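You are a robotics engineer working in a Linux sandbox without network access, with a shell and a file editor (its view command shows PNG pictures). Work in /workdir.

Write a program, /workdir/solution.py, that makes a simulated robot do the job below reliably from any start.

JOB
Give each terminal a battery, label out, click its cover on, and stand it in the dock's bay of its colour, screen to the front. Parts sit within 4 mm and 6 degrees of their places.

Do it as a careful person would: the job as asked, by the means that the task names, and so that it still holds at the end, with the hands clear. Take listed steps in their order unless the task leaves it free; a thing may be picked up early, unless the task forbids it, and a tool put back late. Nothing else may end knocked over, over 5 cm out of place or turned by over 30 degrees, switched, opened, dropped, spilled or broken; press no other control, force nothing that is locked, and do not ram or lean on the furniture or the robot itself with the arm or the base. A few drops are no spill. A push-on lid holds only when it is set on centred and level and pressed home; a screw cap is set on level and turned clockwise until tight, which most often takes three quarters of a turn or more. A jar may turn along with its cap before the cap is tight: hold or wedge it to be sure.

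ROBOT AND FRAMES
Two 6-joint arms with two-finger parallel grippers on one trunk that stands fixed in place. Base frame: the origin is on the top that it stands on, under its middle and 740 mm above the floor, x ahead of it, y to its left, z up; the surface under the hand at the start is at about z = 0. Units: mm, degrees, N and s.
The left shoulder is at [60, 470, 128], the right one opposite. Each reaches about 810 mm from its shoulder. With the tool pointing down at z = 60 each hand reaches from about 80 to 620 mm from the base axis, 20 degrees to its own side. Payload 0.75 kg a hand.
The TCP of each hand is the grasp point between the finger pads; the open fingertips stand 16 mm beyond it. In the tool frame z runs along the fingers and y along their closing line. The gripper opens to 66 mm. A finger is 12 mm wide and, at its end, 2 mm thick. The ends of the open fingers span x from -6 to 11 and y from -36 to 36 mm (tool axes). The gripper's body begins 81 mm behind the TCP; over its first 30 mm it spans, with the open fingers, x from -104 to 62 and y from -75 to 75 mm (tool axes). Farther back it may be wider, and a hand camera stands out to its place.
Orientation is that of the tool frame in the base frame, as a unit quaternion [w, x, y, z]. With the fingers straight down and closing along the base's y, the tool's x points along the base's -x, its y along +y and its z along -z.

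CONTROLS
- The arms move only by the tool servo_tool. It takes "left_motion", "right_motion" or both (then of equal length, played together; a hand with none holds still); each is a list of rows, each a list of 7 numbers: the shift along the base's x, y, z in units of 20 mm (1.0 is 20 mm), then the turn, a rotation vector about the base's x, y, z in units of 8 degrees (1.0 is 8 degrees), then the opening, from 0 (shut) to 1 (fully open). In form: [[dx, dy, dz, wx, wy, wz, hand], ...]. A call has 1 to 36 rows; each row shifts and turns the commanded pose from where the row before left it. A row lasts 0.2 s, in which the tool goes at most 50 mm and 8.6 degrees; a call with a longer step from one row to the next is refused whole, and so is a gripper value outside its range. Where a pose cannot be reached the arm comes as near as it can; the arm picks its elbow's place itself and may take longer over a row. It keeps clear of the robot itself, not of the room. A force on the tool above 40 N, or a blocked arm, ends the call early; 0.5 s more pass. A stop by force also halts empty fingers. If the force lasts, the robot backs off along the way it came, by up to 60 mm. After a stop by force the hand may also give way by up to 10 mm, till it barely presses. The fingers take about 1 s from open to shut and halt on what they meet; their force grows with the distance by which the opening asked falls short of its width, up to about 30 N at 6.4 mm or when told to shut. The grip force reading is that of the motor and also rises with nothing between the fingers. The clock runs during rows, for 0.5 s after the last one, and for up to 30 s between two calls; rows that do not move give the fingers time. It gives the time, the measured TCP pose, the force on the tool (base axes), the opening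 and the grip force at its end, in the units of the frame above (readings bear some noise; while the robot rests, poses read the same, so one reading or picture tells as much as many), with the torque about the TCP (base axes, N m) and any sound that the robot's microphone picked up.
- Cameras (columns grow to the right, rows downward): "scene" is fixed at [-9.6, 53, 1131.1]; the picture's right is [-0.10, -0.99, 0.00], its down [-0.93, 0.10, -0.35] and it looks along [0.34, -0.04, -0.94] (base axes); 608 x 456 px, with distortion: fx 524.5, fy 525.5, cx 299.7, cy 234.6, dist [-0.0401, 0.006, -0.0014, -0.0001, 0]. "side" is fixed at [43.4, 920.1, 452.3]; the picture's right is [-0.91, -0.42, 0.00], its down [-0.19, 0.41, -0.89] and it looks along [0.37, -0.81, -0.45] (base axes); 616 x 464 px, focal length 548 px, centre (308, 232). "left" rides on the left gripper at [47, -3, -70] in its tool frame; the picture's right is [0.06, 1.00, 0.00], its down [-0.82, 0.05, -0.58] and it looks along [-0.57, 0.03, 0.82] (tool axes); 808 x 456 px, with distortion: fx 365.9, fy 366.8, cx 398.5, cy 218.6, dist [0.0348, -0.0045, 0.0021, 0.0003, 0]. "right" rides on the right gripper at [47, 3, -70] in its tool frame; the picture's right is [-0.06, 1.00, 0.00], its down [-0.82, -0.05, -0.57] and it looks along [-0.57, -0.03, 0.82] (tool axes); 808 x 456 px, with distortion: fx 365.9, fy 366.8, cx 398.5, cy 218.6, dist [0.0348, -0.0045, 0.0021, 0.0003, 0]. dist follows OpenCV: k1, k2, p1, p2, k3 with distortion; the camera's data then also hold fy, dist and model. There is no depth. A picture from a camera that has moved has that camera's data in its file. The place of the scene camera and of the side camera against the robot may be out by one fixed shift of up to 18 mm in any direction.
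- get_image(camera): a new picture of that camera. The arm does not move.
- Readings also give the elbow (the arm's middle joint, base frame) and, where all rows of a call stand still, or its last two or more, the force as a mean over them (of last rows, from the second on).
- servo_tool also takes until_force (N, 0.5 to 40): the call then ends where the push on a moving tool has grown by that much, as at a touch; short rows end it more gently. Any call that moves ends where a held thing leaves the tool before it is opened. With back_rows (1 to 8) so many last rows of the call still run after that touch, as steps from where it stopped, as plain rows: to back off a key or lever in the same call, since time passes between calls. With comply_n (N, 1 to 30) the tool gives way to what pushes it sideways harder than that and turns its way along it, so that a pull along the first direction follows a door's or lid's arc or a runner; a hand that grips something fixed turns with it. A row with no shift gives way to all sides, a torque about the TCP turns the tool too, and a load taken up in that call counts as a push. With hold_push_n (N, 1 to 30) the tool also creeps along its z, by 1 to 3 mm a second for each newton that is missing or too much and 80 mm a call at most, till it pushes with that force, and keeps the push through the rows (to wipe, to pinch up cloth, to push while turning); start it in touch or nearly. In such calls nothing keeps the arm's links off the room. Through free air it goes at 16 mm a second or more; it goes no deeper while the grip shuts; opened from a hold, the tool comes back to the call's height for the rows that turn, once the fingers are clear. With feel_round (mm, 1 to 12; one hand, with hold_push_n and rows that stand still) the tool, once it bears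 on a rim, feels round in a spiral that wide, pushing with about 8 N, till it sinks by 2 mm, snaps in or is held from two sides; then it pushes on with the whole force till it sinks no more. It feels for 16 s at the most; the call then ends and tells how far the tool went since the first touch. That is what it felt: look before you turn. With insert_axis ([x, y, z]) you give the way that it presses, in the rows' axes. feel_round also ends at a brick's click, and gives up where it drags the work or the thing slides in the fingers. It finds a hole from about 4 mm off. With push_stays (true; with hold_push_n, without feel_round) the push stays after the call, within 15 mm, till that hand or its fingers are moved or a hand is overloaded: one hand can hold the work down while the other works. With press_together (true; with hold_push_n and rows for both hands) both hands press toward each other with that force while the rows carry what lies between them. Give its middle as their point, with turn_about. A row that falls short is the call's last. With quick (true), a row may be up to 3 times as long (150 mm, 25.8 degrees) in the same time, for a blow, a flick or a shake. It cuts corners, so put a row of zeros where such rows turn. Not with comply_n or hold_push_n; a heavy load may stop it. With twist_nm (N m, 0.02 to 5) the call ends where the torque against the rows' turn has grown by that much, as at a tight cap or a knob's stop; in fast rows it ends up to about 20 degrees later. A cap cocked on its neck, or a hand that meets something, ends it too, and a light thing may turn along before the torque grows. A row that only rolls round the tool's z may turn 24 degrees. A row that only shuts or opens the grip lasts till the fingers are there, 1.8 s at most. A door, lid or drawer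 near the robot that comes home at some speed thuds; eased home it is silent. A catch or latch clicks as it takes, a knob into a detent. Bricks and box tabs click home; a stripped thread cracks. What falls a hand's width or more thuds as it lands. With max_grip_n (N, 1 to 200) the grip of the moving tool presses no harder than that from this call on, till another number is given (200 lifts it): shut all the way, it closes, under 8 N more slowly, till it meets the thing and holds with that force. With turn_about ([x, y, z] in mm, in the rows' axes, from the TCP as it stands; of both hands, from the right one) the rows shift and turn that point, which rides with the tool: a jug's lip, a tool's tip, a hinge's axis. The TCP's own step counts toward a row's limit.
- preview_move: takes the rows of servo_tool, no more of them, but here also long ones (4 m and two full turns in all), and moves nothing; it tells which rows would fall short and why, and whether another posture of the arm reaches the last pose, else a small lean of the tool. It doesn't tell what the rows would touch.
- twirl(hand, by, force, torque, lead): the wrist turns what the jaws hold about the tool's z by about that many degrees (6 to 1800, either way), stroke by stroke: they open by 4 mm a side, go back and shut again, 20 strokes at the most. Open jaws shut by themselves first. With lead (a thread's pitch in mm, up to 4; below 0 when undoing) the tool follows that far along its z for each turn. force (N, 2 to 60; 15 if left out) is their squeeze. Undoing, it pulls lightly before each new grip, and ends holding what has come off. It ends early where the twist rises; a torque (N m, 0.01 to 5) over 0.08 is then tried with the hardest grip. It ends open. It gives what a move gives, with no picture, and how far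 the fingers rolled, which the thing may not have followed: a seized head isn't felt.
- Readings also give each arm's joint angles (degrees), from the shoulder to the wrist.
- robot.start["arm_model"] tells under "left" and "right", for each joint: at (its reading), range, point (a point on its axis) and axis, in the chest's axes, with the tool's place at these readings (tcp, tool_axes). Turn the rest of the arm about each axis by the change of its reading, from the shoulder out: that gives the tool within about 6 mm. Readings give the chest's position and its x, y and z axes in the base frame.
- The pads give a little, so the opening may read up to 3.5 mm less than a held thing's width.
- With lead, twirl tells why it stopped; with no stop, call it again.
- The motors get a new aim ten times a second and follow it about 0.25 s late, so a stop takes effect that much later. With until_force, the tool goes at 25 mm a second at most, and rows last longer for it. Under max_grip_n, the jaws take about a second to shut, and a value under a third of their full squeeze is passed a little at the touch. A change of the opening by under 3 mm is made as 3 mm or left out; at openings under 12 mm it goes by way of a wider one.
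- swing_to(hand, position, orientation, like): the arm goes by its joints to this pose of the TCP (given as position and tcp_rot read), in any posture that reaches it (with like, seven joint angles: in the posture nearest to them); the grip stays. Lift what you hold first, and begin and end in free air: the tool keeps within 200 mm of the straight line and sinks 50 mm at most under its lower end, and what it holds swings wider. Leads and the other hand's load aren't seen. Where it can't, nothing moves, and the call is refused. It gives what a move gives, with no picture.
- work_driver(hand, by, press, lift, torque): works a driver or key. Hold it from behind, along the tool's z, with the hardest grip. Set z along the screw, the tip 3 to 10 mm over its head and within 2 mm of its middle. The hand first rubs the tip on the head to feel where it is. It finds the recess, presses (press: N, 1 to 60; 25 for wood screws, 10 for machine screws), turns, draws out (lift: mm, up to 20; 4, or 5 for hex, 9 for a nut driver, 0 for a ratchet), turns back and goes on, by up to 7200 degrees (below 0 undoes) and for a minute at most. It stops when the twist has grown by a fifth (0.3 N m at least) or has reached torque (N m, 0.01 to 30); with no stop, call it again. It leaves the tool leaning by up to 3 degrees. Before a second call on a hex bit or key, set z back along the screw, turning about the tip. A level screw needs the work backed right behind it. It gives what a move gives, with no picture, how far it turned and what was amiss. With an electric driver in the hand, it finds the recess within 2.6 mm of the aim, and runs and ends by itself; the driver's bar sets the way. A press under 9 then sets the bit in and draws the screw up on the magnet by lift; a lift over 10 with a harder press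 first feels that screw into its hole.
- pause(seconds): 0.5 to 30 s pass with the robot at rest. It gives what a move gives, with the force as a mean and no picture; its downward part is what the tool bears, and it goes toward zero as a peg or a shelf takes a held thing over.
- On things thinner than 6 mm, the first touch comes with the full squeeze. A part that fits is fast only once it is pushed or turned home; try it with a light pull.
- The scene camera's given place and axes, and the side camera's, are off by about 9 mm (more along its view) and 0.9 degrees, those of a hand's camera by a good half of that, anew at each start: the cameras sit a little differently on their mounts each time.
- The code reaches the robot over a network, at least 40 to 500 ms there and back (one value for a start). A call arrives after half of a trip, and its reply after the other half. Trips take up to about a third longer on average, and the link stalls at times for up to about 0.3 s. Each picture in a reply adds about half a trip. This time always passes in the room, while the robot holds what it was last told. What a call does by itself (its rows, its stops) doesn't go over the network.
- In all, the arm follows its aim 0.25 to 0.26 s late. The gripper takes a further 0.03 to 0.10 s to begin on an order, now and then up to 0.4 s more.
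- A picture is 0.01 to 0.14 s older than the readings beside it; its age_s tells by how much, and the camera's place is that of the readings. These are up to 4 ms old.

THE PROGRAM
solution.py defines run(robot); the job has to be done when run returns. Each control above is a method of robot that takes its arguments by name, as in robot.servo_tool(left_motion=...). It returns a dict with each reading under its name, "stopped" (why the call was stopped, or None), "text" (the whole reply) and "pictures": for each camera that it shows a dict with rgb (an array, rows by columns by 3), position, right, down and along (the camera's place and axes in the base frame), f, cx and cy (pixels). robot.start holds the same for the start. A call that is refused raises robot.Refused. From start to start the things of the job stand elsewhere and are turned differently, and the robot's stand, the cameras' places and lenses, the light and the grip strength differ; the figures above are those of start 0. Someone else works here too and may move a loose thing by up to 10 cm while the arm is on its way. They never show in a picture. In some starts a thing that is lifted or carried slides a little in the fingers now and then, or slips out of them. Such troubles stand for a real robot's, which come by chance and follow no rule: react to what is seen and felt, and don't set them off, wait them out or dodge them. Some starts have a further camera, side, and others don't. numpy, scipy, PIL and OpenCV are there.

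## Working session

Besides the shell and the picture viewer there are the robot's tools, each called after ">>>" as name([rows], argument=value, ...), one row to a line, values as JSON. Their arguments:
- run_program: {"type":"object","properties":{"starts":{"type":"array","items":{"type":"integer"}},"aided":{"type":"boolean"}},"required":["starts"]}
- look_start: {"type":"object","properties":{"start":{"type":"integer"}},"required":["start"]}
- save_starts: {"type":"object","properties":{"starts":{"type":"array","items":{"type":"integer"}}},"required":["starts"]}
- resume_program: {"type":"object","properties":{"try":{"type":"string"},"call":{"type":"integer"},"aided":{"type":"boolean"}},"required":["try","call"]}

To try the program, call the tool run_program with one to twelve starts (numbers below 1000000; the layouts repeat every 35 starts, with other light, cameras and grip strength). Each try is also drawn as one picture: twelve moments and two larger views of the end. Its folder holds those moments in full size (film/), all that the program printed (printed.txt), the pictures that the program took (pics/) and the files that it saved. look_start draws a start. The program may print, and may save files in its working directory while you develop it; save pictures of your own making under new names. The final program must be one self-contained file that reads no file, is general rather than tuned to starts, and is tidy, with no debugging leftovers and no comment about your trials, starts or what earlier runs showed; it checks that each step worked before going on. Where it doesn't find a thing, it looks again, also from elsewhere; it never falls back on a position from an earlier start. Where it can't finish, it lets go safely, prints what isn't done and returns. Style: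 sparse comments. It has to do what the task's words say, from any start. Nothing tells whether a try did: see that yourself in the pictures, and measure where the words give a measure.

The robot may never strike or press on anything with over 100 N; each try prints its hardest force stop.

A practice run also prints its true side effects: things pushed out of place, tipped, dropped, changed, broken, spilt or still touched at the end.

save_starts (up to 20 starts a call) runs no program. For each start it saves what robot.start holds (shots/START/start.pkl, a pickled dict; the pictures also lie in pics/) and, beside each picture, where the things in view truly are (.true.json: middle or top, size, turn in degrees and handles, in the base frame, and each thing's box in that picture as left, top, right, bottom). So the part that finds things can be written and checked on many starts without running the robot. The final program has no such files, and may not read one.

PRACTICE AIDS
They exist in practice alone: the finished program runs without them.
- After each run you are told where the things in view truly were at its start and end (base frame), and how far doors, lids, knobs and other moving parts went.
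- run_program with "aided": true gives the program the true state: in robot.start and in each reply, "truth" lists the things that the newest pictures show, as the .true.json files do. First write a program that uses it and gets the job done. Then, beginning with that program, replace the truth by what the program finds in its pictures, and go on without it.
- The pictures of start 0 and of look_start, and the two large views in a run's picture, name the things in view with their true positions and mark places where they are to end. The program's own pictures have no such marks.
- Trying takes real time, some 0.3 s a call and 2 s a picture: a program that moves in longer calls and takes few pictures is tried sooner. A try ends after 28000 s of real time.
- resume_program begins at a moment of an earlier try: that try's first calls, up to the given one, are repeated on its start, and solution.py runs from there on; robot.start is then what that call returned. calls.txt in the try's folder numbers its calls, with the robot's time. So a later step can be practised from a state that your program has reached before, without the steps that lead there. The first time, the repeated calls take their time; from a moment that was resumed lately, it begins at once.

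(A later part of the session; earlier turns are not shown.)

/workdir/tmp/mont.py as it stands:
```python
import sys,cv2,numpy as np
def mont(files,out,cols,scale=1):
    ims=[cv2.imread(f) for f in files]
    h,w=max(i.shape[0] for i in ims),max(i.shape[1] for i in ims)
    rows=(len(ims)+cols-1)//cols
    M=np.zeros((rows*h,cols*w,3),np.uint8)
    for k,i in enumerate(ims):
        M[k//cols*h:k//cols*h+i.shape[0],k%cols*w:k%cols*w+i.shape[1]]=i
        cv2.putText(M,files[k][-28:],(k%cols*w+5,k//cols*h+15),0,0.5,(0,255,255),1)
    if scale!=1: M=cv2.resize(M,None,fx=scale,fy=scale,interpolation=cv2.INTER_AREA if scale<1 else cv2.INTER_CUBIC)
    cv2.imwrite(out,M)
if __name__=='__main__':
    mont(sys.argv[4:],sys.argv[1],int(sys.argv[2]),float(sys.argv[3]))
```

```bash
mkdir -p /workdir/src; cd /workdir/src; cat > a_geometry.py <<'E'
"""Gives each terminal a battery and a cover and stands it in the dock's bay of its colour.

The hand cameras fit edge models of the things; a Kalman filter turns these fits into
the things' poses and the arms' reading errors. Units: mm, degrees, N.
"""
from collections import namedtuple
from itertools import product

import cv2
import numpy as np
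from scipy.spatial.transform import Rotation

RAD = np.pi / 180
X, Y, Z = np.eye(3)
norm = np.linalg.norm


# ---------------------------------------------------------------- geometry

def pose(shift=(0, 0, 0), turn=(0, 0, 0)):
    T = np.eye(4)
    T[:3, :3] = cv2.Rodrigues(np.asarray(turn, float) * RAD)[0]
    T[:3, 3] = shift
    return T


def frame(x, y, z, origin=(0, 0, 0)):
    return np.r_[np.c_[x, y, z, origin], [[0, 0, 0, 1.0]]]


def rotvec(R):
    return Rotation.from_matrix(R).as_rotvec() / RAD


def twist(T):
    return np.r_[T[:3, 3], rotvec(T[:3, :3])]


def inverse(T):
    return frame(*T[:3, :3], -T[:3, 3] @ T[:3, :3])


def apply(T, points):
    return np.asarray(points, float) @ T[:3, :3].T + T[:3, 3]


def adjoint(T):
    """Maps a twist in the frame T to the same twist in the base frame."""
    A = np.zeros((6, 6))
    A[:3, :3] = A[3:, 3:] = T[:3, :3]
    A[:3, 3:] = np.cross(T[:3, 3], T[:3, :3].T).T * RAD
    return A


def raised(T, height):
    return pose(height * Z) @ T


def unit(v):
    return v / np.maximum(norm(v, axis=-1, keepdims=True), 1e-9)


def dot(a, b):
    return (a * b).sum(-1)


def angle(a, b):
    return np.arccos(np.clip(dot(unit(a), unit(b)), -1, 1)) / RAD


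def wrap(degrees):
    return (degrees + 180) % 360 - 180


class Boxes:
    """A set of oriented boxes, each given as (pose, low corner, high corner)."""

    def __init__(self, boxes):
        self.inverse = np.array([inverse(T) for T, _, _ in boxes])
        self.low = np.array([low for _, low, _ in boxes], float)[:, None]
        self.high = np.array([high for _, _, high in boxes], float)[:, None]

    def local(self, points):
        return points @ self.inverse[:, :3, :3].transpose(0, 2, 1) + self.inverse[:, None, :3, 3]

    def distance(self, points):
        p = self.local(points)
        d = np.maximum(self.low - p, p - self.high)
        return (norm(np.maximum(d, 0), axis=2) + np.minimum(d.max(2), 0)).min(0)

    def hide(self, eye, points, margin):
        start = self.local(eye[None])
        ray = self.local(points) - start
        ray[np.abs(ray) < 1e-9] = 1e-9
        a, b = (self.low - margin - start) / ray, (self.high + margin - start) / ray
        enter, leave = np.minimum(a, b).max(2), np.maximum(a, b).min(2)
        return ((enter < leave) & (enter < 1) & (enter > 0)).any(0)


# ---------------------------------------------------------------- kinematics

SIDES = {'left': 1, 'right': -1}
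LINKS = (((0, 0, 0), Z), ((0, 0, 0), Y), ((59.55, 0, 300), Y), ((300, 0, 0), X), ((0, 0, 0), Y), ((0, 0, 0), X))
JOINT_ZERO = np.array([0, 0, 90, 0, 0, 0])
JOINT_LOW = np.array([-170, -98, 22, -168, 14, -168])
JOINT_HIGH = np.array([170, 66, 170, 168, 121, 168])
FLANGE = frame(-Z, Y, X, 199.8 * X)
DOWN = frame(-X, Y, -Z)


def shoulder(side):
    return np.array([60, 470 * side, 128.0])


def chain(side, joints):
    """The frames of the six joints, then that of the tool."""
    frames = [pose(shoulder(side))]
    for (shift, axis), q in zip(LINKS, joints - JOINT_ZERO):
        frames.append(frames[-1] @ pose(shift, axis * q))
    return frames[1:] + [frames[-1] @ FLANGE]


def forward(side, joints):
    return chain(side, joints)[-1]


def solve(side, T):
    """The joints for a tool pose, with the elbow up and the wrist bent."""
    R, wrist = np.split((T @ inverse(FLANGE))[:3], [3], axis=1)
    x, y, z = wrist[:, 0] - shoulder(side)
    upper, fore, reach = np.hypot(59.55, 300), 300, norm([x, y, z])
    rise = np.arctan2(z, np.hypot(x, y))
    at_shoulder = np.arccos(np.clip((upper**2 + reach**2 - fore**2) / (2 * upper * reach), -1, 1))
    at_wrist = np.arccos(np.clip((fore**2 + reach**2 - upper**2) / (2 * fore * reach), -1, 1))
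    waist, slope = np.arctan2(y, x) / RAD, (at_wrist - rise) / RAD
    lean = 90 - (rise + at_shoulder + np.arctan2(59.55, 300)) / RAD
    M = (pose(turn=waist * Z) @ pose(turn=slope * Y))[:3, :3].T @ R
    bend = np.array([np.arctan2(M[1, 0], -M[2, 0]), np.arccos(np.clip(M[0, 0], -1, 1)), np.arctan2(M[0, 1], M[0, 2])])
    return np.r_[waist, lean, slope + 90 - lean, bend / RAD]


def joint_margin(joints):
    return min((joints - JOINT_LOW).min(), (JOINT_HIGH - joints).min())


def over_table(side, azimuth, radius, height, pitch=0, roll=0):
    """A tool pose round the shoulder; azimuth counts toward the middle, pitch leans the fingers outward."""
    ring = pose(shoulder(side) * [1, 1, 0], -side * azimuth * Z) @ pose((radius, 0, height))
    return ring @ pose(turn=side * roll * Z) @ pose(turn=-pitch * Y) @ DOWN


E
cat > b_models.py <<'E'
# ---------------------------------------------------------------- models

COLOURS = ('red', 'yellow', 'green', 'blue')
FEATURES = COLOURS + ('vivid', 'dark')

# An edge is either the outline between two faces or a mark that shows while both face the camera.
# Its feature falls in the direction `out`.
Edge = namedtuple('Edge', 'start end face1 face2 out feature radius mark')
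# Rectangles (x, y, half width, half length) that a feature fills between two heights.
Blob = namedtuple('Blob', 'feature low high rects')


def box_edges(low, high, feature, radius=0):
    corner = {-1: np.add(low, radius), 1: np.subtract(high, radius)}
    edges = []
    for (a, b, c), i, j in product(((X, Y, Z), (Y, Z, X), (Z, X, Y)), (-1, 1), (-1, 1)):
        base = corner[i] * b + corner[j] * c
        edges.append(Edge(base + corner[-1] * a, base + corner[1] * a, i * b, j * c, i * b + j * c,
                          feature, radius, False))
    return edges


def outline(points, z, feature, face=Z, hole=False):
    """A flat mark with its corners given anticlockwise."""
    points = [np.r_[p, z] for p in points]
    return [Edge(a, b, face, face, unit(np.cross(b - a, Z)) * (-1 if hole else 1), feature, 0, True)
            for a, b in zip(points, points[1:] + points[:1])]


def rectangle(x0, x1, y0, y1):
    return [(x0, y0), (x1, y0), (x1, y1), (x0, y1)]


class Shape:
    """Solid boxes, and points along the edges that show in a picture."""

    def __init__(self, solids, edges, blob=None, step=3):
        self.solids, self.blob = solids, blob
        self.low, self.high = np.min([s[0] for s in solids], 0), np.max([s[1] for s in solids], 0)
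        rows = []
        for e in edges:
            span = np.subtract(e.end, e.start)
            count = int(np.clip(norm(span) // step, 1, 24))
            rows += [(e.start + span * (i + 1) / (count + 1), span / count, e.face1, e.face2, e.out,
                      FEATURES.index(e.feature), e.radius, e.mark) for i in range(count)]
        (self.points, self.along, self.face1, self.face2, self.out,
         self.feature, self.radius, self.mark) = map(np.array, zip(*rows))

    def seen_from(self, eye):
        """The indices of the edge points that show, their places and their outward directions."""
        ray = unit(eye - self.points)
        a, b = dot(self.face1, ray), dot(self.face2, ray)
        shows = np.flatnonzero(np.where(self.mark, np.minimum(a, b) > 0.12, a * b < 0))
        out = unit(np.cross(self.along[shows], ray[shows]))
        out *= np.sign(dot(out, self.out[shows]))[:, None]
        return shows, self.points[shows] + out * self.radius[shows, None], out

    def corners(self):
        return np.array(list(product(*zip(self.low, self.high))))


# Origins lie under the middle of a thing as it lies at first; y points to its top end.
BATTERY_SEAT = pose((0, 12, 9))
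COVER_SEAT = pose((0, 12, 21))
BATTERY_BOX = ((-18, -28, 0), (18, 28, 18))
COVER_BOX = ((-22.85, -33.3, 0), (22.85, 33.3, 12))
TERMINAL_BOX = ((-27.9, -67.7, 0), (27.9, 67.7, 21))
BAYS = (135, 45, -45, -135)
BAY_RIM, BAY_FLOOR = 54.5, 24


def label_edges(seat):
    y, z = seat[1:3, 3]
    return (outline(rectangle(-16, 16, y + 13, y + 25), z + 18, 'green')
            + outline(rectangle(-10.7, 10.7, y - 17.8, y - 8.7), z + 18, 'dark')[1:])


def terminal_shape(colour, stage):
    """A terminal that is empty (stage 0), has its battery (1) or has its cover too (2)."""
    ring = [(11.5 + 4.7 * np.cos(a * RAD), 57 + 4.7 * np.sin(a * RAD)) for a in range(0, 360, 40)]
    edges = box_edges(*TERMINAL_BOX, colour, 1.5) + outline(ring, 21, colour, hole=True)
    solids = [TERMINAL_BOX]
    if stage == 0:
        for e in outline(rectangle(-18.6, 18.6, -16.7, 40.7), 21, colour, hole=True):
            inset = (e.end - e.start) * 0.2
            edges.append(e._replace(face2=e.out, out=e.out + Z, mark=False))
            edges.append(e._replace(start=e.start + inset - 12 * Z, end=e.end - inset - 12 * Z, face2=e.out))
    if stage == 1:
        solids.append(apply(BATTERY_SEAT, BATTERY_BOX))
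        edges += label_edges(BATTERY_SEAT)
    if stage == 2:
        solids.append(apply(COVER_SEAT, COVER_BOX))
        edges += [e._replace(out=-e.out) for e in box_edges(*solids[-1], colour) if e.face1[2] > 0 or e.face2[2] > 0]
    return Shape(solids, edges, Blob(colour, 0, 21, [(0, 0, 28, 68)]))


def dock_shape():
    """Its origin lies on the table under the middle of the row of bays; x points away from the front."""
    body = ((-50, -185, 0), (34, 185, BAY_FLOOR))
    edges = [e for y in BAYS for e in outline(rectangle(-40, -22, y - 26, y + 26), BAY_FLOOR, 'vivid')]
    sockets = [((-17, y - 34.75, 0), (17, y + 34.75, BAY_RIM)) for y in BAYS]
    return Shape([body] + sockets, edges, Blob('vivid', BAY_FLOOR, BAY_FLOOR, [(-31, y, 9, 26) for y in BAYS]))


def finger_shape(gap):
    edges = []
    for s in (1, -1):
        outer, base, tip, inner, root = np.array(
            [(8.46, 2.77, 15), (16.55, 19.7, -25), (8.3, 0, 16.2), (-1.5, 0, 16.2), (-18.07, 4.45, -30)]
        ) * [1, s, 1] + s * gap / 2 * Y
        for a, b, out in ((outer, base, X + Z), (tip, inner, Z - s * Y), (inner, root, -X - s * Y)):
            edges.append(Edge(a, b, X - Z, X - Z, out, 'dark', 0, True))
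    return Shape([((0, 0, 0), (0, 0, 0))], edges, step=1.5)


BATTERY = Shape([BATTERY_BOX], label_edges(pose()), Blob('green', 18, 18, [(0, 19, 16, 6)]), step=1.5)
COVER = Shape([COVER_BOX], box_edges(*COVER_BOX, 'dark', 0.5), Blob('dark', 0, 12, [(0, 0, 23, 33)]))

# The pole between the arms and the arms' feet.
FIXTURES = [(pose(), (-45, -45, 0), (45, 45, 40)), (pose(), (-45, -25, 0), (25, 25, 1200))] + [
    (pose(shoulder(side) * [1, 1, 0]), low, high) for side in (1, -1)
    for low, high in (((-200, -100, 0), (100, 100, 20)), ((-75, -75, 0), (75, 75, 170)))]
# Whatever stands behind the dock on its left, in the dock's frame: a board that leans back.
BACKDROP = (pose((40, 0, 0), 27 * Y), (0, 40, 0), (150, 680, 305))
# The gripper without its fingers, in the tool frame.
GRIPPER = (((-104, -75, -111), (62, 75, -81)), ((-104, -45, -170), (45, 45, -111)),
           ((30, -24, -105), (78, 24, -60)), ((-25, -25, -230), (25, 25, -170)))


E
cat > c_vision.py <<'E'
# ---------------------------------------------------------------- pictures

TABLE = ((-110, -640), (690, 640))
# A fit: the twist from the expected pose, its covariance and the share of the edges that were found.
Fit = namedtuple('Fit', 'shift covariance quality')


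def feature_map(rgb, feature):
    """About 1 where a white-balanced picture shows the feature and 0 on the table."""
    r, g, b = rgb[..., 0], rgb[..., 1], rgb[..., 2]
    value = np.maximum(np.maximum(r, g), b) + 12
    if feature == 'dark':
        return -np.log(value / 150) / 0.7
    if feature == 'vivid':
        return np.max([feature_map(rgb, colour) for colour in COLOURS], 0)
    if feature == 'red':
        excess = r - np.maximum(g, b) - 0.6 * np.abs(g - b)
    elif feature == 'yellow':
        excess = np.minimum(r, 1.1 * g) - b - 0.5 * np.abs(0.85 * r - g)
    elif feature == 'green':
        excess = 1.5 * (g - np.maximum(r, b))
    else:
        excess = 1.3 * (b - np.maximum(r, g))
    return np.clip((excess / value - 0.1) / 0.2, 0, 1)


def table_colour(rgb):
    pixels = rgb[::4, ::4].reshape(-1, 3).astype(float)
    value = pixels.max(1)
    plain = (value >= np.percentile(value, 55)) & (pixels.min(1) > 0.68 * value) & (value < 250)
    return np.median(pixels[plain], 0) if plain.any() else np.full(3, 150.0)


class View:
    """One picture of a hand camera."""

    def __init__(self, picture, white):
        self.rgb = cv2.GaussianBlur(picture['rgb'] * np.float32(150 / white), (0, 0), 0.7)
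        self.focal = np.array([picture['f'], picture.get('fy', picture['f'])])
        self.centre = np.array([picture['cx'], picture['cy']])
        self.distortion = np.array(picture.get('dist', np.zeros(5)), float)
        self.clear = np.ones(self.rgb.shape[:2], np.float32)

    def project(self, points):
        """Pixels of points given in the camera's frame."""
        depth = np.maximum(points[..., 2], 1e-3)
        x, y = np.clip(points[..., 0] / depth, -3, 3), np.clip(points[..., 1] / depth, -3, 3)
        r = np.minimum(x * x + y * y, 3)
        k1, k2, p1, p2, k3 = self.distortion
        scale = 1 + r * (k1 + r * (k2 + r * k3))
        return np.stack([x * scale + 2 * p1 * x * y + p2 * (r + 2 * x * x),
                         y * scale + 2 * p2 * x * y + p1 * (r + 2 * y * y)], -1) * self.focal + self.centre

    @staticmethod
    def sample(image, pixels):
        return cv2.remap(image, pixels.astype(np.float32), None, cv2.INTER_LINEAR)

    def mask_fingers(self, tool, gap):
        """Rules out the pixels that the fingers cover; tool is the tool's pose in the camera's frame."""
        covered = np.zeros(self.clear.shape, np.uint8)
        for s in (1, -1):
            corners = np.array([(-33, 6, -60), (-18, 4.4, -30), (-1.5, 0, 16.2), (8.3, 0, 16.2), (8.5, 2.8, 15),
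                                (17, 20, -25), (24, 60, -28), (24, 150, -28), (-33, 150, -60)])
            pixels = self.project(apply(tool, (corners + gap / 2 * Y) * [1, s, 1]))
            cv2.fillPoly(covered, [pixels.round().astype(np.int32)], 1)
        self.clear = np.float32(cv2.dilate(covered, np.ones((9, 9))) == 0)

    def gradient(self, M, points, normals):
        """How far each point moves along its normal, in pixels, for a twist of the pose M."""
        p = apply(M, points)
        g = normals * self.focal / p[:, 2:]
        g = np.c_[g, -dot(g, p[:, :2]) / p[:, 2]] @ M[:3, :3]
        return np.c_[g, np.cross(points, g) * RAD]

    def edge_points(self, shape, M, occluders):
        """The shape's edge points that should show: indices, places, pixels, normals, steps along the edge."""
        index, points, out = shape.seen_from(inverse(M)[:3, 3])
        p = apply(M, points)
        pixels = self.project(p)
        along = (self.project(apply(M, points + 0.01 * shape.along[index])) - pixels) * 100
        normals = unit(along[:, ::-1] * [1, -1])
        normals *= np.sign(dot(self.project(apply(M, points + 0.1 * out)) - pixels, normals))[:, None]
        shows = p[:, 2] > 25
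        if len(p):
            around = pixels[:, None] + np.array([-3, 0, 3])[:, None] * normals[:, None]
            shows &= self.sample(self.clear, around).min(1) > 0.99
        if occluders and shows.any():
            shows[shows] = ~occluders.hide(np.zeros(3), p[shows], 1)
        return index[shows], points[shows], pixels[shows], normals[shows], along[shows]

    def find_edges(self, features, pixels, normals, along, reach):
        """Searches along the normals for a fall of the features; gives its offsets and its contrast."""
        steps = np.arange(-reach - 4, reach + 5)
        line = pixels[:, None] + steps[:, None] * normals[:, None]
        spread = unit(along) * np.minimum(norm(along, axis=1, keepdims=True), 8)
        rgb = np.mean([self.sample(self.rgb, line + k * spread[:, None]) for k in (-0.4, -0.2, 0, 0.2, 0.4)], 0)
        level = np.zeros(line.shape[:2])
        for feature in set(features):
            level[features == feature] = feature_map(rgb[features == feature], FEATURES[feature])
        clear = self.sample(self.clear, line) > 0.99
        contrast = np.clip(level[:, 2:-6] - level[:, 6:-2], 0, 1.2) * (clear[:, 2:-6] & clear[:, 6:-2])
        best = (contrast * (1 - 0.4 * (steps[4:-4] / (reach + 1))**2)).argmax(1)
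        rows = np.arange(len(best))
        slope = dot(rgb[:, :-1] - rgb[:, 1:], (rgb[rows, best + 2] - rgb[rows, best + 6])[:, None])
        weight = np.maximum(slope[rows[:, None], best[:, None] + np.arange(2, 6)], 0)**2 + 1e-6
        return best - reach + weight @ np.arange(-1.5, 2) / weight.sum(1), contrast[rows, best]

    def fit(self, shape, expected, prior, occluders=None, start=None, reach=None):
        """Fits the shape's pose in the camera's frame; None if too little of it is in view."""
        M = expected if start is None else start
        information = np.linalg.inv(prior)
        final = 2
        while final:
            index, points, pixels, normals, along = self.edge_points(shape, M, occluders)
            weight = np.minimum(norm(along, axis=1) / 4, 1)
            if weight.sum() < 8:
                return None
            if reach is None:
                J = self.gradient(M, points, normals)
                reach = int(np.clip(3 * np.sqrt(dot(J @ prior, J).mean()), 4, 32))
            offsets, contrast = self.find_edges(shape.feature[index], pixels, normals, along, reach)
            found = pixels + offsets[:, None] * normals
            for k in range(3):
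                residual = dot(found - self.project(apply(M, points)), normals)
                J = self.gradient(M, points, normals)
                scale = max(1.0, 0.5 * reach * 0.7**k)
                w = weight * (contrast > 0.25) / (scale * (1 + (residual / scale)**2))**2
                covariance = np.linalg.inv(J.T @ (J * w[:, None]) + information)
                step = covariance @ (J.T @ (w * residual) - information @ twist(inverse(expected) @ M))
                M = M @ pose(step[:3], step[3:])
            final -= reach <= 4
            reach = max(3, int(reach * 0.6))
        hit = (contrast > 0.25) & (np.abs(residual) < 2)
        pull = weight[:, None] * J[:, :2]**2
        slack = 0.04 * pull.sum()
        quality = ((pull[hit].sum(0) + slack * hit.mean()) / (pull.sum(0) + slack)).min()
        return Fit(twist(inverse(expected) @ M), covariance, quality)

    def detect(self, blob, camera, area, count):
        """Table poses at which the blob shows best, found in a top view of the area."""
        cell = 2.5
        xs, ys = (np.arange(low, high, cell, dtype=np.float32) for low, high in zip(*area))
        ground = np.stack(np.broadcast_arrays(xs[None], ys[:, None], np.float32(0)), -1)
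        level, known = np.inf, True
        for height in {blob.low, blob.high}:
            points = apply(inverse(camera), ground + height * Z)
            pixels = self.project(points)
            known &= (self.sample(self.clear, pixels) > 0.99) & (norm(points, axis=2) < 720) & (points[..., 2] > 25)
            rgb = self.sample(self.rgb, pixels)
            here = feature_map(rgb, blob.feature)
            if blob.feature == 'dark':
                here = np.clip(here - 0.3 - 2 * feature_map(rgb, 'vivid'), 0, 1)
            level = np.minimum(level, here)
        level = np.float32(level * known)
        rects = np.array(blob.rects, float)
        middle = rects[:, :2].mean(0)
        rects[:, :2] -= middle
        radius = int(norm(np.abs(rects[:, :2]) + rects[:, 2:] + 8, axis=1).max() / cell) + 1
        if level.sum() * cell**2 < rects[:, 2:].prod(1).sum():
            return []
        grid = np.stack(np.meshgrid(*[np.arange(-radius, radius + 1) * cell] * 2), -1)
        yaws = np.arange(0, 180, 10) if len(rects) == 1 else np.arange(-30, 31, 3)
        scores = []
        for yaw in yaws:
            local = grid @ pose(turn=yaw * Z)[:2, :2]
            outside = (np.abs(local[:, :, None] - rects[:, :2]) - rects[:, 2:]).max(3).min(2)
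            inner, ring = outside < 0, (outside > 1) & (outside < 8)
            kernel = np.float32(inner / inner.sum() - ring / ring.sum())
            scores.append(cv2.filter2D(level, -1, kernel, borderType=cv2.BORDER_CONSTANT))
        best, poses = np.max(scores, 0), []
        for _ in range(count):
            i, j = np.unravel_index(best.argmax(), best.shape)
            if best[i, j] < 0.25:
                break
            yaw = yaws[np.argmax([score[i, j] for score in scores])]
            poses.append([pose((xs[j], ys[i], 0), (yaw + half) * Z) @ pose(np.r_[-middle, 0]) for half in (0, 180)])
            cv2.circle(best, (int(j), int(i)), int(0.8 * radius), 0, -1)
        return poses


E
```

```text
(no output)
```

```bash
cd /workdir/src; cat > d_filter.py <<'E'
# ---------------------------------------------------------------- estimates

class Filter:
    """The joint covariance of all estimates; each member applies its own share of a correction."""

    def __init__(self):
        self.P = np.zeros((0, 0))
        self.members = []

    def add(self, member, sigma):
        member.states = len(self.P) + np.arange(len(sigma))
        self.members.append(member)
        self.P = np.pad(self.P, (0, len(sigma)))
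        self.loosen(member.states, sigma)

    def loosen(self, states, sigma, keep=1.0):
        self.P[states] *= keep
        self.P[:, states] *= keep
        self.P[states, states] += np.square(sigma)

    def spread(self, H):
        return H @ self.P @ H.T

    def update(self, H, prior, fit):
        information = np.linalg.inv(prior)
        gain = self.P @ H.T @ information
        step = gain @ fit.shift
        self.P -= gain @ (prior - fit.covariance) @ gain.T
        self.P = (self.P + self.P.T) / 2
        for member in self.members:
            member.correct(step[member.states])
        # A large step leaves a share of its size as linearisation error.
        size = norm(fit.shift[3:]) * RAD
        self.P += np.diag((size * step)**2)


class Frame:
    """An estimated pose, in the base frame or relative to a parent."""

    def __init__(self, estimates, parent=None, sigma=np.zeros(6)):
        self.filter, self.parent, self.local = estimates, parent, pose()
        estimates.add(self, sigma)

    @property
    def T(self):
        return self.parent.T @ self.local if self.parent else self.local

    def jacobian(self):
        J = self.parent.jacobian() if self.parent else np.zeros((6, len(self.filter.P)))
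        J[:, self.states] += adjoint(self.T)
        return J

    def correct(self, step):
        self.local = self.local @ pose(step[:3], step[3:])

    def assume(self, T, sigma, parent=None):
        self.parent = parent
        self.local = inverse(parent.T) @ T if parent else T
        self.filter.loosen(self.states, sigma, keep=0)

    def doubt(self, sigma):
        self.filter.loosen(self.states, sigma)


class Thing(Frame):
    def __init__(self, estimates, kind, shape, colour=None):
        super().__init__(estimates)
        self.kind, self.shape, self.colour = kind, shape, colour
        self.name = f'{colour} {kind}' if colour else kind
        self.known = self.seen = False
        self.stage = 0

    def boxes(self):
        return [(self.T, low, high) for low, high in self.shape.solids]


E
cat > e_arm.py <<'E'
# ---------------------------------------------------------------- arms

class Setback(Exception):
    """A step did not work out; the job is taken up again from what is then seen."""


# The joints' readings are off by a constant and by a smaller part that drifts with the posture.
OFFSET_SIGMA = np.full(6, 2.0)
DRIFT_SIGMA = np.array([0.12, 0.17, 0.17, 0.17, 0.17, 0.12])
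DRIFT_RANGE = 80
# How far a joint trails its aim because of friction.
PLAY = np.array([0.25, 0.5, 0.42, 0.08, 0.08, 0.12])
FULL_GAP = 66
# Sections of a finger: height along the tool, x from and to, thickness.
FINGER = ((16, -2, 9, 3), (5, -6, 11, 7), (-8, -11, 14, 13), (-28, -18, 18, 21), (-50, -28, 28, 45), (-81, -30, 30, 45))


def box_points(low, high, step):
    return np.array(list(product(*(np.linspace(a, b, int((b - a) // step) + 2) for a, b in zip(low, high)))))


GRIPPER_POINTS = np.vstack([box_points(low, high, 30) for low, high in GRIPPER])
FINGER_POINTS = np.array([(x, y, z) for z, x0, x1, t in FINGER for x in (x0, (x0 + x1) / 2, x1) for y in (0, t)])


def tool_points(gap):
    finger = FINGER_POINTS + gap / 2 * Y
    return np.vstack([GRIPPER_POINTS, finger, finger * [1, -1, 1]])


class Arm:
    """Moves one arm by its true joint angles, as far as they are known."""

    def __init__(self, robot, name, estimates):
        self.robot, self.name, self.side, self.filter = robot, name, SIDES[name], estimates
        self.errors = np.zeros(12)
        estimates.add(self, np.r_[OFFSET_SIGMA, DRIFT_SIGMA])
        self.mount = pose((47.2, -2.9 * self.side, -69.5), (90 - 3.45 * self.side) * Z) @ pose(turn=-35.11 * X)
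        self.eye = Frame(estimates, self, (3, 3, 3.8, 0.35, 0.35, 0.35))
        self.white = None
        self.held = None
        self.opening = 1.0
        self.read(robot.start)
        self.aim = self.reading.copy()
        self.last_look = self.reading.copy()
        self.trail = np.zeros(6)
        self.sag = np.zeros(6)

    def read(self, reply):
        w, x, y, z = reply[f'{self.name}_tcp_rot']
        T = pose(reply[f'{self.name}_position'], Rotation.from_quat([x, y, z, w]).as_rotvec() / RAD)
        self.reading = solve(self.side, T)
        self.gap = reply[f'{self.name}_finger_gap']
        self.correct(0)

    def read_camera(self, picture):
        u, _, v = np.linalg.svd(np.c_[picture['right'], picture['down'], picture['along']])
        self.reading = solve(self.side, frame(*(u @ v).T, picture['position']) @ inverse(self.mount))
        keep = np.exp(-norm(self.reading - self.last_look) / DRIFT_RANGE)
        self.filter.loosen(self.states[6:], DRIFT_SIGMA * np.sqrt(1 - keep**2) + 0.01, keep)
        self.errors[6:] *= keep
        self.last_look = self.reading
        self.correct(0)

    def correct(self, step):
        self.errors += step
        self.joints = self.reading + self.errors[:6] + self.errors[6:]
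        *self.frames, self.T = chain(self.side, self.joints)

    def jacobian(self):
        J = np.zeros((6, len(self.filter.P)))
        columns = [adjoint(T)[:, 3:] @ axis for T, (_, axis) in zip(self.frames, LINKS)]
        J[:, self.states] = np.transpose(columns * 2)
        return J

    @property
    def camera(self):
        return self.eye.T @ self.mount

    def boxes(self):
        boxes = [(self.T, low, high) for low, high in GRIPPER]
        for (z1, *_), (z0, x0, x1, t) in zip(FINGER, FINGER[1:]):
            y = self.gap / 2
            boxes += [(self.T, (x0, y, z0), (x1, y + t, z1)), (self.T, (x0, -y - t, z0), (x1, -y, z1))]
        return boxes + [(self.frames[1], (-35, -50, 0), (70, 50, 330)), (self.frames[2], (0, -40, -30), (320, 40, 30))]

    def servo(self, rows, **options):
        reply = self.robot.servo_tool(**{f'{self.name}_motion': rows}, **options)
        self.read(reply)
        self.reply = reply
        if reply['stopped']:
            self.aim = self.reading + self.sag
        return reply

    def rows_to(self, aim, speed):
        """Rows that take the commanded pose to the joints `aim` at up to `speed` mm a row."""
        def steps(count):
            poses = [forward(self.side, q) for q in np.linspace(self.aim, aim, count + 1)]
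            return np.array([np.r_[b[:3, 3] - a[:3, 3], rotvec(b[:3, :3] @ a[:3, :3].T)]
                             for a, b in zip(poses, poses[1:])])
        probe = steps(1 + int(np.abs(aim - self.aim).max() // 10))
        count = max(len(probe) * max(norm(probe[:, :3], axis=1).max() / speed, norm(probe[:, 3:], axis=1).max() / 7.5),
                    np.abs(aim - self.aim).max() / 9, 1)
        rows = steps(int(np.ceil(count))) / np.repeat([20, 8], 3)
        self.aim = aim
        return [row.tolist() + [self.opening] for row in rows]

    def follow(self, path, speed=36, free=True, **options):
        """Runs through a list of joint angles. A free move also learns how far the arm sags."""
        rows, here, error = [], self.joints, self.joints - self.reading
        for joints in path:
            self.trail = np.where(np.abs(joints - here) > 0.06, np.sign(joints - here), self.trail)
            rows += self.rows_to(joints - error + self.sag + PLAY * self.trail, speed)
            here = joints
        rows.append([0] * 6 + [self.opening])
        for i in range(0, len(rows), 36):
            reply = self.servo(rows[i:i + 36], **options)
            if reply['stopped']:
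                return reply['stopped']
        if free:
            lag = self.aim - self.reading - self.sag
            self.trail = np.clip(lag / PLAY, -1, 1)
            self.sag += lag - PLAY * self.trail
        return None

    def line_path(self, goal, start=None):
        start = self.T if start is None else start
        step = twist(inverse(start) @ goal)
        count = 1 + int(max(norm(step[:3]) / 20, norm(step[3:]) / 6))
        return [solve(self.side, start @ pose(step[:3] * t, step[3:] * t)) for t in np.arange(1, count + 1) / count]

    def line(self, goal, speed=25, **options):
        return self.follow(self.line_path(goal), speed, **options)

    def grip(self, gap, **options):
        self.opening = float(np.clip(gap / FULL_GAP, 0, 1))
        return self.servo([[0] * 6 + [self.opening]] * 2, **options)

    def miss(self, goal):
        """From the tool to a goal: the shift in base axes and the angle."""
        return goal[:3, 3] - self.T[:3, 3], norm(rotvec(goal[:3, :3] @ self.T[:3, :3].T))


E
cat > f_world.py <<'E'
# ---------------------------------------------------------------- the world as seen

MODEL_ERROR = np.diag(np.square([0.2, 0.2, 0.25, 0.2, 0.2, 0.12]))
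ON_TABLE = np.array([60, 60, 0.3, 0.3, 0.3, 25])
GOOD_FIT = 0.6
GATE = 45


class World:
    def __init__(self, robot):
        self.robot, self.filter = robot, Filter()
        self.left, self.right = self.arms = [Arm(robot, name, self.filter) for name in SIDES]
        self.dock = Thing(self.filter, 'dock', dock_shape())
        self.bays = {}
        self.terminals = [Thing(self.filter, 'terminal', terminal_shape(colour, 0), colour) for colour in COLOURS]
        self.things = [self.dock] + self.terminals + [
            Thing(self.filter, kind, shape) for kind, shape in (('battery', BATTERY), ('cover', COVER)) for _ in COLOURS]

    def other(self, arm):
        return self.right if arm is self.left else self.left

    def boxes(self, arm, without=()):
        """All that stands in the way of an arm or of its camera."""
        boxes = FIXTURES + self.other(arm).boxes()
        if self.dock.known:
            boxes.append((self.dock.T @ BACKDROP[0], *BACKDROP[1:]))
        return boxes + [box for t in self.things if t.known and t not in without for box in t.boxes()]

    def occluders(self, arm, thing):
        to_camera = inverse(arm.camera)
        return Boxes([(to_camera @ T, low, high) for T, low, high in self.boxes(arm, [thing])])

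    def picture(self, arm):
        picture = self.robot.get_image(camera=arm.name)['pictures'][arm.name]
        arm.read_camera(picture)
        if arm.white is None:
            arm.white = table_colour(picture['rgb'])
        return View(picture, arm.white)

    def fit_fingers(self, view, arm):
        """Finds how the camera sits on the gripper."""
        H = np.zeros((6, len(self.filter.P)))
        H[:, arm.eye.states] = -adjoint(arm.eye.local)
        prior = self.filter.spread(H) + MODEL_ERROR
        fit = view.fit(finger_shape(arm.gap), inverse(arm.camera) @ arm.T, prior)
        if fit and fit.quality > 0.7:
            self.filter.update(H, prior, fit)

    def look(self, arm, survey=False):
        """Takes a picture and brings all that it shows up to date."""
        view = self.picture(arm)
        if survey and arm.gap > 60:
            self.fit_fingers(view, arm)
        view.mask_fingers(inverse(arm.camera) @ arm.T, arm.gap)
        for thing in self.things:
            thing.seen = thing.known and self.track(view, arm, thing)
            if thing.known and thing.seen is False and not thing.parent:
                thing.seen = self.search(view, arm, thing, (thing.T[:2, 3] - 190, thing.T[:2, 3] + 190))
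            elif survey and not thing.known:
                thing.seen = self.search(view, arm, thing, TABLE)
        return view

    def track(self, view, arm, thing, start=None):
        """True if the thing shows where expected, False if it does not, None if it is out of sight."""
        if norm(thing.T[:3, 3] - arm.camera[:3, 3]) > 620:
            return None
        H = adjoint(inverse(thing.T)) @ (thing.jacobian() - arm.eye.jacobian())
        prior = self.filter.spread(H) + MODEL_ERROR
        if start is None and not thing.parent and np.sqrt(prior[0, 0] + prior[1, 1]) > 15:
            return None if thing.kind in ('battery', 'cover') else False
        fit = view.fit(thing.shape, inverse(arm.camera) @ thing.T, prior, self.occluders(arm, thing),
                       start, None if start is None else 4)
        if fit is None:
            return None
        if fit.quality < GOOD_FIT or fit.shift @ np.linalg.solve(prior, fit.shift) > GATE:
            return False
        self.filter.update(H, prior, fit)
        return True

    def search(self, view, arm, thing, area):
        """Looks for a thing anywhere in an area of the table."""
        alike = [t for t in self.things if t.known and t is not thing and t.shape is thing.shape]
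        taken = Boxes(self.boxes(arm, [thing]))
        occluders, best = self.occluders(arm, thing), None
        for options in view.detect(thing.shape.blob, arm.camera, area, 3 + len(alike)):
            middle = apply(options[0], [(thing.shape.low + thing.shape.high) / 2])
            if taken.distance(middle)[0] < 8 or any(norm(t.T[:2, 3] - middle[0, :2]) < 40 for t in alike):
                continue
            for T in options:
                H = adjoint(inverse(T)) @ arm.eye.jacobian()
                prior = self.filter.spread(H) + np.diag(ON_TABLE**2) + MODEL_ERROR
                expected = inverse(arm.camera) @ T
                reach = int(np.clip(7 * view.focal[0] / norm(expected[:3, 3]), 7, 28))
                fit = view.fit(thing.shape, expected, prior, occluders, reach=reach)
                if not fit or fit.quality < 0.72 or np.sqrt(np.diag(fit.covariance)[:2].max()) > 6:
                    continue
                rest = [2, 3, 4]
                if fit.shift[rest] @ np.linalg.solve(prior[np.ix_(rest, rest)], fit.shift[rest]) > 20:
                    continue
                if best is None or fit.quality > best[0]:
                    best = fit.quality, T, expected @ pose(fit.shift[:3], fit.shift[3:])
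        if best is None:
            return False
        _, T, M = best
        if thing is self.dock and not self.read_bays(view, M):
            return False
        if thing.known and self.track(view, arm, thing, M):
            return True
        thing.assume(T, ON_TABLE)
        thing.known = True
        return self.track(view, arm, thing, M)

    def read_bays(self, view, M):
        bays = {}
        for y in BAYS:
            pixels = view.project(apply(M, box_points((-36, y - 20, BAY_FLOOR), (-26, y + 20, BAY_FLOOR), 5)))[None]
            rgb = view.sample(view.rgb, pixels)
            share, colour = max((feature_map(rgb, colour).mean(), colour) for colour in COLOURS)
            if share > 0.3:
                bays[colour] = y
        if len(bays) == len(BAYS):
            self.bays = bays
        return len(bays) >= 3 and bays.items() <= self.bays.items()


E
cat > build.sh <<'E'
#!/bin/bash
# build.sh [extra files...]: core.py = all parts; solution.py = core + extras
cd /workdir/src; cat [a-h]_*.py > core.py; cat core.py "$@" > ../solution.py
E
chmod +x build.sh; cat [a-f]_*.py > core.py
cat > /workdir/dev/draw.py <<'E'
import cv2,numpy as np
def overlay(C,w,arm,view):
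    im=np.clip(view.rgb,0,255).astype(np.uint8)[...,::-1].copy()
    cs,_=cv2.findContours((view.clear<.5).astype(np.uint8),cv2.RETR_LIST,cv2.CHAIN_APPROX_SIMPLE);cv2.drawContours(im,cs,-1,(200,120,0),1)
    for t in w.things:
        if not t.known: continue
        M=C.inverse(arm.camera)@t.T
        if np.linalg.norm(M[:3,3])>750: continue
        px=view.edge_points(t.shape,M,w.occluders(arm,t))[2]
        col=(0,255,0) if t.seen else (255,0,255) if t.seen is None else (0,0,255)
        for p in px: cv2.circle(im,tuple((p*8).astype(int)),7,col,-1,cv2.LINE_AA,3)
    return im
E
cat > /workdir/dev/t_off.py <<'E'
import sys,pickle,time;sys.path[:0]=['/workdir/src','/workdir/dev']
import core as C,numpy as np,cv2
from draw import overlay
np.set_printoptions(precision=1,suppress=True,linewidth=200)
class Fake:
    def get_image(s,camera): return s.next
def errs(w,truth):
    out=[]
    for t in w.things[1:]:
        if not t.known: out.append('-');continue
        c=min([x for x in truth if (t.colour or {'battery':'pack'}.get(t.kind,t.kind)) in x['name']],key=lambda x:np.linalg.norm(t.T[:2,3]-x['centre'][:2]))
        dy=np.degrees(np.arctan2(t.T[1,0],t.T[0,0]))-c['yaw'];dy=C.wrap(2*dy)/2 if t.kind=='cover' else C.wrap(dy)
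        out.append('%.0f/%.0f'%(np.linalg.norm(t.T[:2,3]-c['centre'][:2]),abs(dy)))
    return ' '.join(out)
if __name__=='__main__':
  for run in sys.argv[1:]:
    st,log=pickle.load(open(f'/workdir/runs/{run}/log.pkl','rb'));r=Fake();r.start=st;w=C.World(r);k=0
    for e in log:
        if e[0]=='servo':
            for a in w.arms: a.read(e[2])
        elif e[1] in C.SIDES:
            r.next=e[2];arm=w.left if e[1]=='left' else w.right;t0=time.time()
            v=w.look(arm,survey=k<12 or not all(t.known for t in w.things));dt=time.time()-t0
            if k<12 or k%12==11: print(k,e[1][0],'%.1fs'%dt,''.join({True:'+',False:'x',None:'.'}[t.seen] if t.known else ' ' for t in w.things),errs(w,e[2]['truth']))
            elif any(t.seen is False for t in w.things): print(k,'miss',[t.name for t in w.things if t.seen is False])
            cv2.imwrite(f'/workdir/tmp/o_{run[-1]}_{k:02d}.jpg',overlay(C,w,arm,v));k+=1
    print(w.bays,C.twist(w.dock.T));print([a.errors[:6] for a in w.arms],[C.twist(a.eye.local) for a in w.arms])
E
cd /workdir/dev; python3 t_off.py 007_start1
```

```text
0 l 9.8s          ++++ - - - - - - - - 14/2 13/1 18/2 24/2
1 l 7.5s          .... - - - - - - - - 14/2 13/1 19/2 25/2
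2 l 6.4s +        .+.. - - - - - - - - 13/1 13/0 15/1 17/1
3 l 3.7s +    ++  ++++ - - - - 14/0 18/1 - - 15/1 14/1 17/1 21/1
4 l 4.9s .++ +..  .... 10/1 6/0 - 9/1 14/1 18/1 - - 15/1 15/1 18/1 21/1
5 l 3.0s ++. +..  .+.. 11/1 7/0 - 10/1 14/0 18/1 - - 15/1 15/1 17/1 21/1
6 l 2.9s +++ +..+ .+.. 11/1 7/0 - 11/1 16/1 20/1 14/0 - 17/1 17/1 20/1 24/1
7 l 1.0s +.. ..+. ++++ 12/1 7/0 - 11/1 16/1 21/1 14/1 - 18/1 17/1 21/1 25/1
8 l 2.0s +++ +... .... 12/2 8/0 - 11/1 18/1 23/1 15/1 - 19/1 18/1 22/1 28/1
9 l 0.9s +.. .... ++.. 12/1 7/0 - 11/1 17/1 23/1 15/1 - 19/1 18/1 22/1 27/1
10 l 1.0s .++ +... .... 12/1 7/0 - 11/1 17/1 22/1 14/1 - 18/1 17/1 21/1 26/1
11 l 2.0s +..+.+.+ +++. 13/2 8/0 16/2 12/1 18/1 24/1 16/1 - 20/1 19/1 24/1 29/1
12 miss ['battery']
13 miss ['battery']
14 miss ['battery']
15 miss ['battery']
16 miss ['battery', 'battery']
17 miss ['yellow terminal', 'battery']
18 miss ['battery']
19 miss ['battery']
20 miss ['battery']
21 miss ['battery']
22 miss ['battery']
23 l 1.0s ++.++..+ +... 11/1 8/0 14/1 11/1 15/1 20/1 14/0 - 17/1 16/1 19/1 23/1
24 miss ['battery']
25 miss ['battery']
26 miss ['battery']
27 miss ['battery']
28 miss ['battery']
29 miss ['battery']
30 miss ['dock', 'green terminal']
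31 miss ['dock', 'red terminal', 'yellow terminal', 'blue terminal']
35 r 0.1s +++++..+..... 6/0 7/1 6/0 7/0 5/1 5/0 6/1 3/1 5/0 6/0 5/0 5/0
38 miss ['red terminal', 'battery']
40 miss ['battery']
45 miss ['battery']
46 miss ['battery']
47 r 0.1s +..x.....+++. 6/0 7/1 6/0 6/0 5/1 4/1 5/1 3/1 4/0 5/0 4/0 5/0
48 miss ['yellow terminal', 'blue terminal']
50 miss ['red terminal', 'battery']
58 miss ['blue terminal']
59 r 0.1s ......+.+..+. 6/0 7/1 6/0 6/0 5/1 5/1 6/1 4/1 5/0 5/0 5/0 5/0
{'red': 135, 'yellow': 45, 'green': -45, 'blue': -135} [500.5 -13.3   0.5  -0.   -0.8  -0.1]
[array([-1. , -0.2,  0.3,  2.4, -2.8,  2.3]), array([-0.1,  0.4, -0.3, -0. , -0.7,  0.5])] [array([ 0.3,  1.4,  4.7, -0.7,  0.2, -0.4]), array([-0.5,  2.6,  0. , -0.2, -0.6,  0. ])]
```

```bash
cd /workdir/dev; cat > /tmp/q.py <<'E'
import sys;sys.path[:0]=['/workdir/src','/workdir/dev']
from t_off import *
import cProfile,pstats
st,log=pickle.load(open(f'/workdir/runs/007_start1/log.pkl','rb'));r=Fake();r.start=st;w=C.World(r);k=0
u=C.Filter.update
def upd(s,H,prior,fit):
    u(s,H,prior,fit)
    t=[t for t in w.things if np.abs(H[:,t.states]).sum()>0]
    if k<9: print('  ',t[0].name[:6] if t else 'fing','%.2f'%fit.quality,'m %.0f'%(fit.shift@np.linalg.solve(prior,fit.shift)),fit.shift,np.sqrt(np.diag(prior)))
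C.Filter.update=upd
pr=cProfile.Profile();pr.enable()
for e in log:
    if e[0]=='servo':
        for a in w.arms: a.read(e[2])
    elif e[1]=='left':
        r.next=e[2];arm=w.left
        v=w.look(arm,survey=True);print(k,arm.errors[:6],np.sqrt(np.diag(w.filter.P))[:6],C.twist(arm.eye.local));k+=1
        if k==6:break
pr.disable();pstats.Stats(pr).sort_stats('tottime').print_stats(7)
E
python3 /tmp/q.py | cut -c1-170; cd ..; python3 tmp/mont.py tmp/m.png 2 0.9 tmp/o_1_{03,11,16,30,47,48}.jpg
```

```text
   fing 0.83 m 5 [-0.3 -1.3 -4.7  0.7 -0.2  0.3] [3.  3.  3.8 0.4 0.4 0.4]
   cover 1.00 m 2 [-5.9 -2.6 -6.4  3.6  0.1 -3.1] [63.7 64.6 28.6  3.1  2.7 25.2]
   cover 1.00 m 0 [-0.5  5.3  0.6  0.2  0.3  1.6] [62.8 61.1  1.8  0.9  0.9 25.1]
   cover 1.00 m 0 [-2.5 -2.2 -0.4  0.3  0.1 -0.4] [63.5 62.7  2.1  0.8  0.7 25.1]
   cover 1.00 m 0 [ 0.3 -1.5 -0.2  0.   0.1  2.8] [68.2 60.2  2.2  0.5  0.7 25.1]
0 [-0.2  0.2 -0.8  2.3 -2.4  1.2] [1.5 1.  1.6 0.7 0.8 1.8] [ 0.3  1.3  4.7 -0.5  0.1 -0.3]
   fing 0.96 m 1 [-0.  -0.  -0.   0.2 -0.1  0.1] [0.3 0.3 0.4 0.3 0.3 0.2]
1 [-0.2  0.2 -0.8  2.2 -2.4  1.2] [1.5 1.  1.6 0.7 0.8 1.8] [ 0.3  1.3  4.7 -0.6  0.2 -0.3]
   fing 0.89 m 0 [-0.  -0.   0.   0.1 -0.   0. ] [0.2 0.2 0.3 0.3 0.3 0.2]
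   dock 1.00 m 1 [-5.   5.1  3.8 -0.4 -0.5 -0.9] [61.6 61.3  5.8  0.8  0.7 25.1]
   cover 1.00 m 1 [ 3.9  0.5  0.4 -0.1  0.1  0.1] [4.  2.1 1.3 0.5 0.5 0.6]
2 [ 0.1 -0.  -0.3  1.7 -2.4  2.7] [1.4 0.7 1.  0.5 0.6 1. ] [ 0.3  1.4  4.7 -0.7  0.2 -0.3]
   fing 0.81 m 0 [-0.  -0.  -0.   0.1 -0.   0. ] [0.2 0.2 0.3 0.2 0.2 0.2]
   dock 1.00 m 2 [-1.2 -1.4  1.1 -0.2  0.1 -0.6] [2.5 3.1 3.1 0.5 0.5 0.6]
   batter 0.98 m 1 [ 2.2 -1.8  1.6  0.3  0.   0.3] [60.2 61.6  2.   0.5  0.5 25.1]
   batter 0.94 m 0 [ 0.7 -0.7  0.1  0.   0.  -1. ] [60.5 62.9  1.6  0.4  0.4 25. ]
   cover 1.00 m 1 [ 0.3 -0.4 -0.7 -0.  -0.2 -0. ] [2.1 2.4 1.  0.4 0.4 0.6]
   cover 1.00 m 0 [-0.2  0.5 -0.   0.1  0.  -0. ] [0.9 1.  0.8 0.4 0.4 0.4]
   cover 1.00 m 1 [ 0.2  0.3 -0.4  0.  -0.1 -0.1] [1.1 1.1 0.8 0.4 0.4 1. ]
   cover 1.00 m 0 [-0.1  0.5 -0.   0.  -0.  -0. ] [1.1 3.2 1.2 0.4 0.4 1.2]
3 [ 0.   0.1 -0.3  2.  -2.8  2.3] [0.8 0.5 0.7 0.3 0.4 0.7] [ 0.3  1.4  4.7 -0.7  0.2 -0.3]
   fing 0.90 m 0 [-0.  -0.  -0.   0.1 -0.   0. ] [0.2 0.2 0.3 0.2 0.2 0.1]
   red te 1.00 m 0 [-6.8  1.9  1.4 -0.1  0.1 -5.6] [60.2 60.2  2.2  0.5  0.5 25. ]
   yellow 0.79 m 0 [-1.1  0.2 -0.7 -0.2 -0.1  1.3] [60.2 60.1  1.6  0.5  0.5 25. ]
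   blue t 0.85 m 0 [-0.5 -0.7  0.6 -0.1  0.1 -2.8] [60.2 60.1  1.   0.5  0.4 25. ]
4 [ 0.  -0.   0.   2.  -2.9  2.3] [0.8 0.4 0.6 0.2 0.3 0.7] [ 0.3  1.4  4.7 -0.7  0.2 -0.3]
   fing 0.98 m 0 [-0.  -0.  -0.   0.1 -0.   0. ] [0.2 0.2 0.3 0.2 0.2 0.1]
   dock 0.99 m 2 [ 5.7 -0.   4.4 -0.2 -0.3  0.2] [4.9 2.1 3.5 0.4 0.5 0.3]
   red te 0.77 m 2 [ 1.4  0.1 -0.5  0.   0.1 -0. ] [1.8 1.8 0.9 0.5 0.4 0.6]
   blue t 0.85 m 4 [ 0.7 -0.4 -0.1  0.3  0.5 -0. ] [0.9 0.7 0.7 0.4 0.4 0.4]
   cover 0.78 m 0 [-0.1  0.1 -0.1  0.1  0.   0. ] [0.8 1.  0.7 0.3 0.4 0.3]
5 [ 0.  -0.3  0.4  2.2 -2.9  2.4] [0.7 0.3 0.4 0.2 0.2 0.3] [ 0.3  1.4  4.7 -0.7  0.2 -0.3]
         1267727 function calls (1267119 primitive calls) in 35.613 seconds

   Ordered by: internal time
   List reduced from 292 to 7 due to restriction <7>

   ncalls  tottime  percall  cumtime  percall filename:lineno(function)
      675   29.481    0.044   29.481    0.044 {filter2D}
    24675    1.382    0.000    1.382    0.000 {method 'reduce' of 'numpy.ufunc' objects}
     3224    0.764    0.000    0.924    0.000 /workdir/src/core.py:324(project)
       48    0.468    0.010   32.772    0.683 /workdir/src/core.py:419(detect)
     4891    0.359    0.000    0.362    0.000 /workdir/src/core.py:43(apply)
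     3770    0.350    0.000    0.350    0.000 {remap}
```

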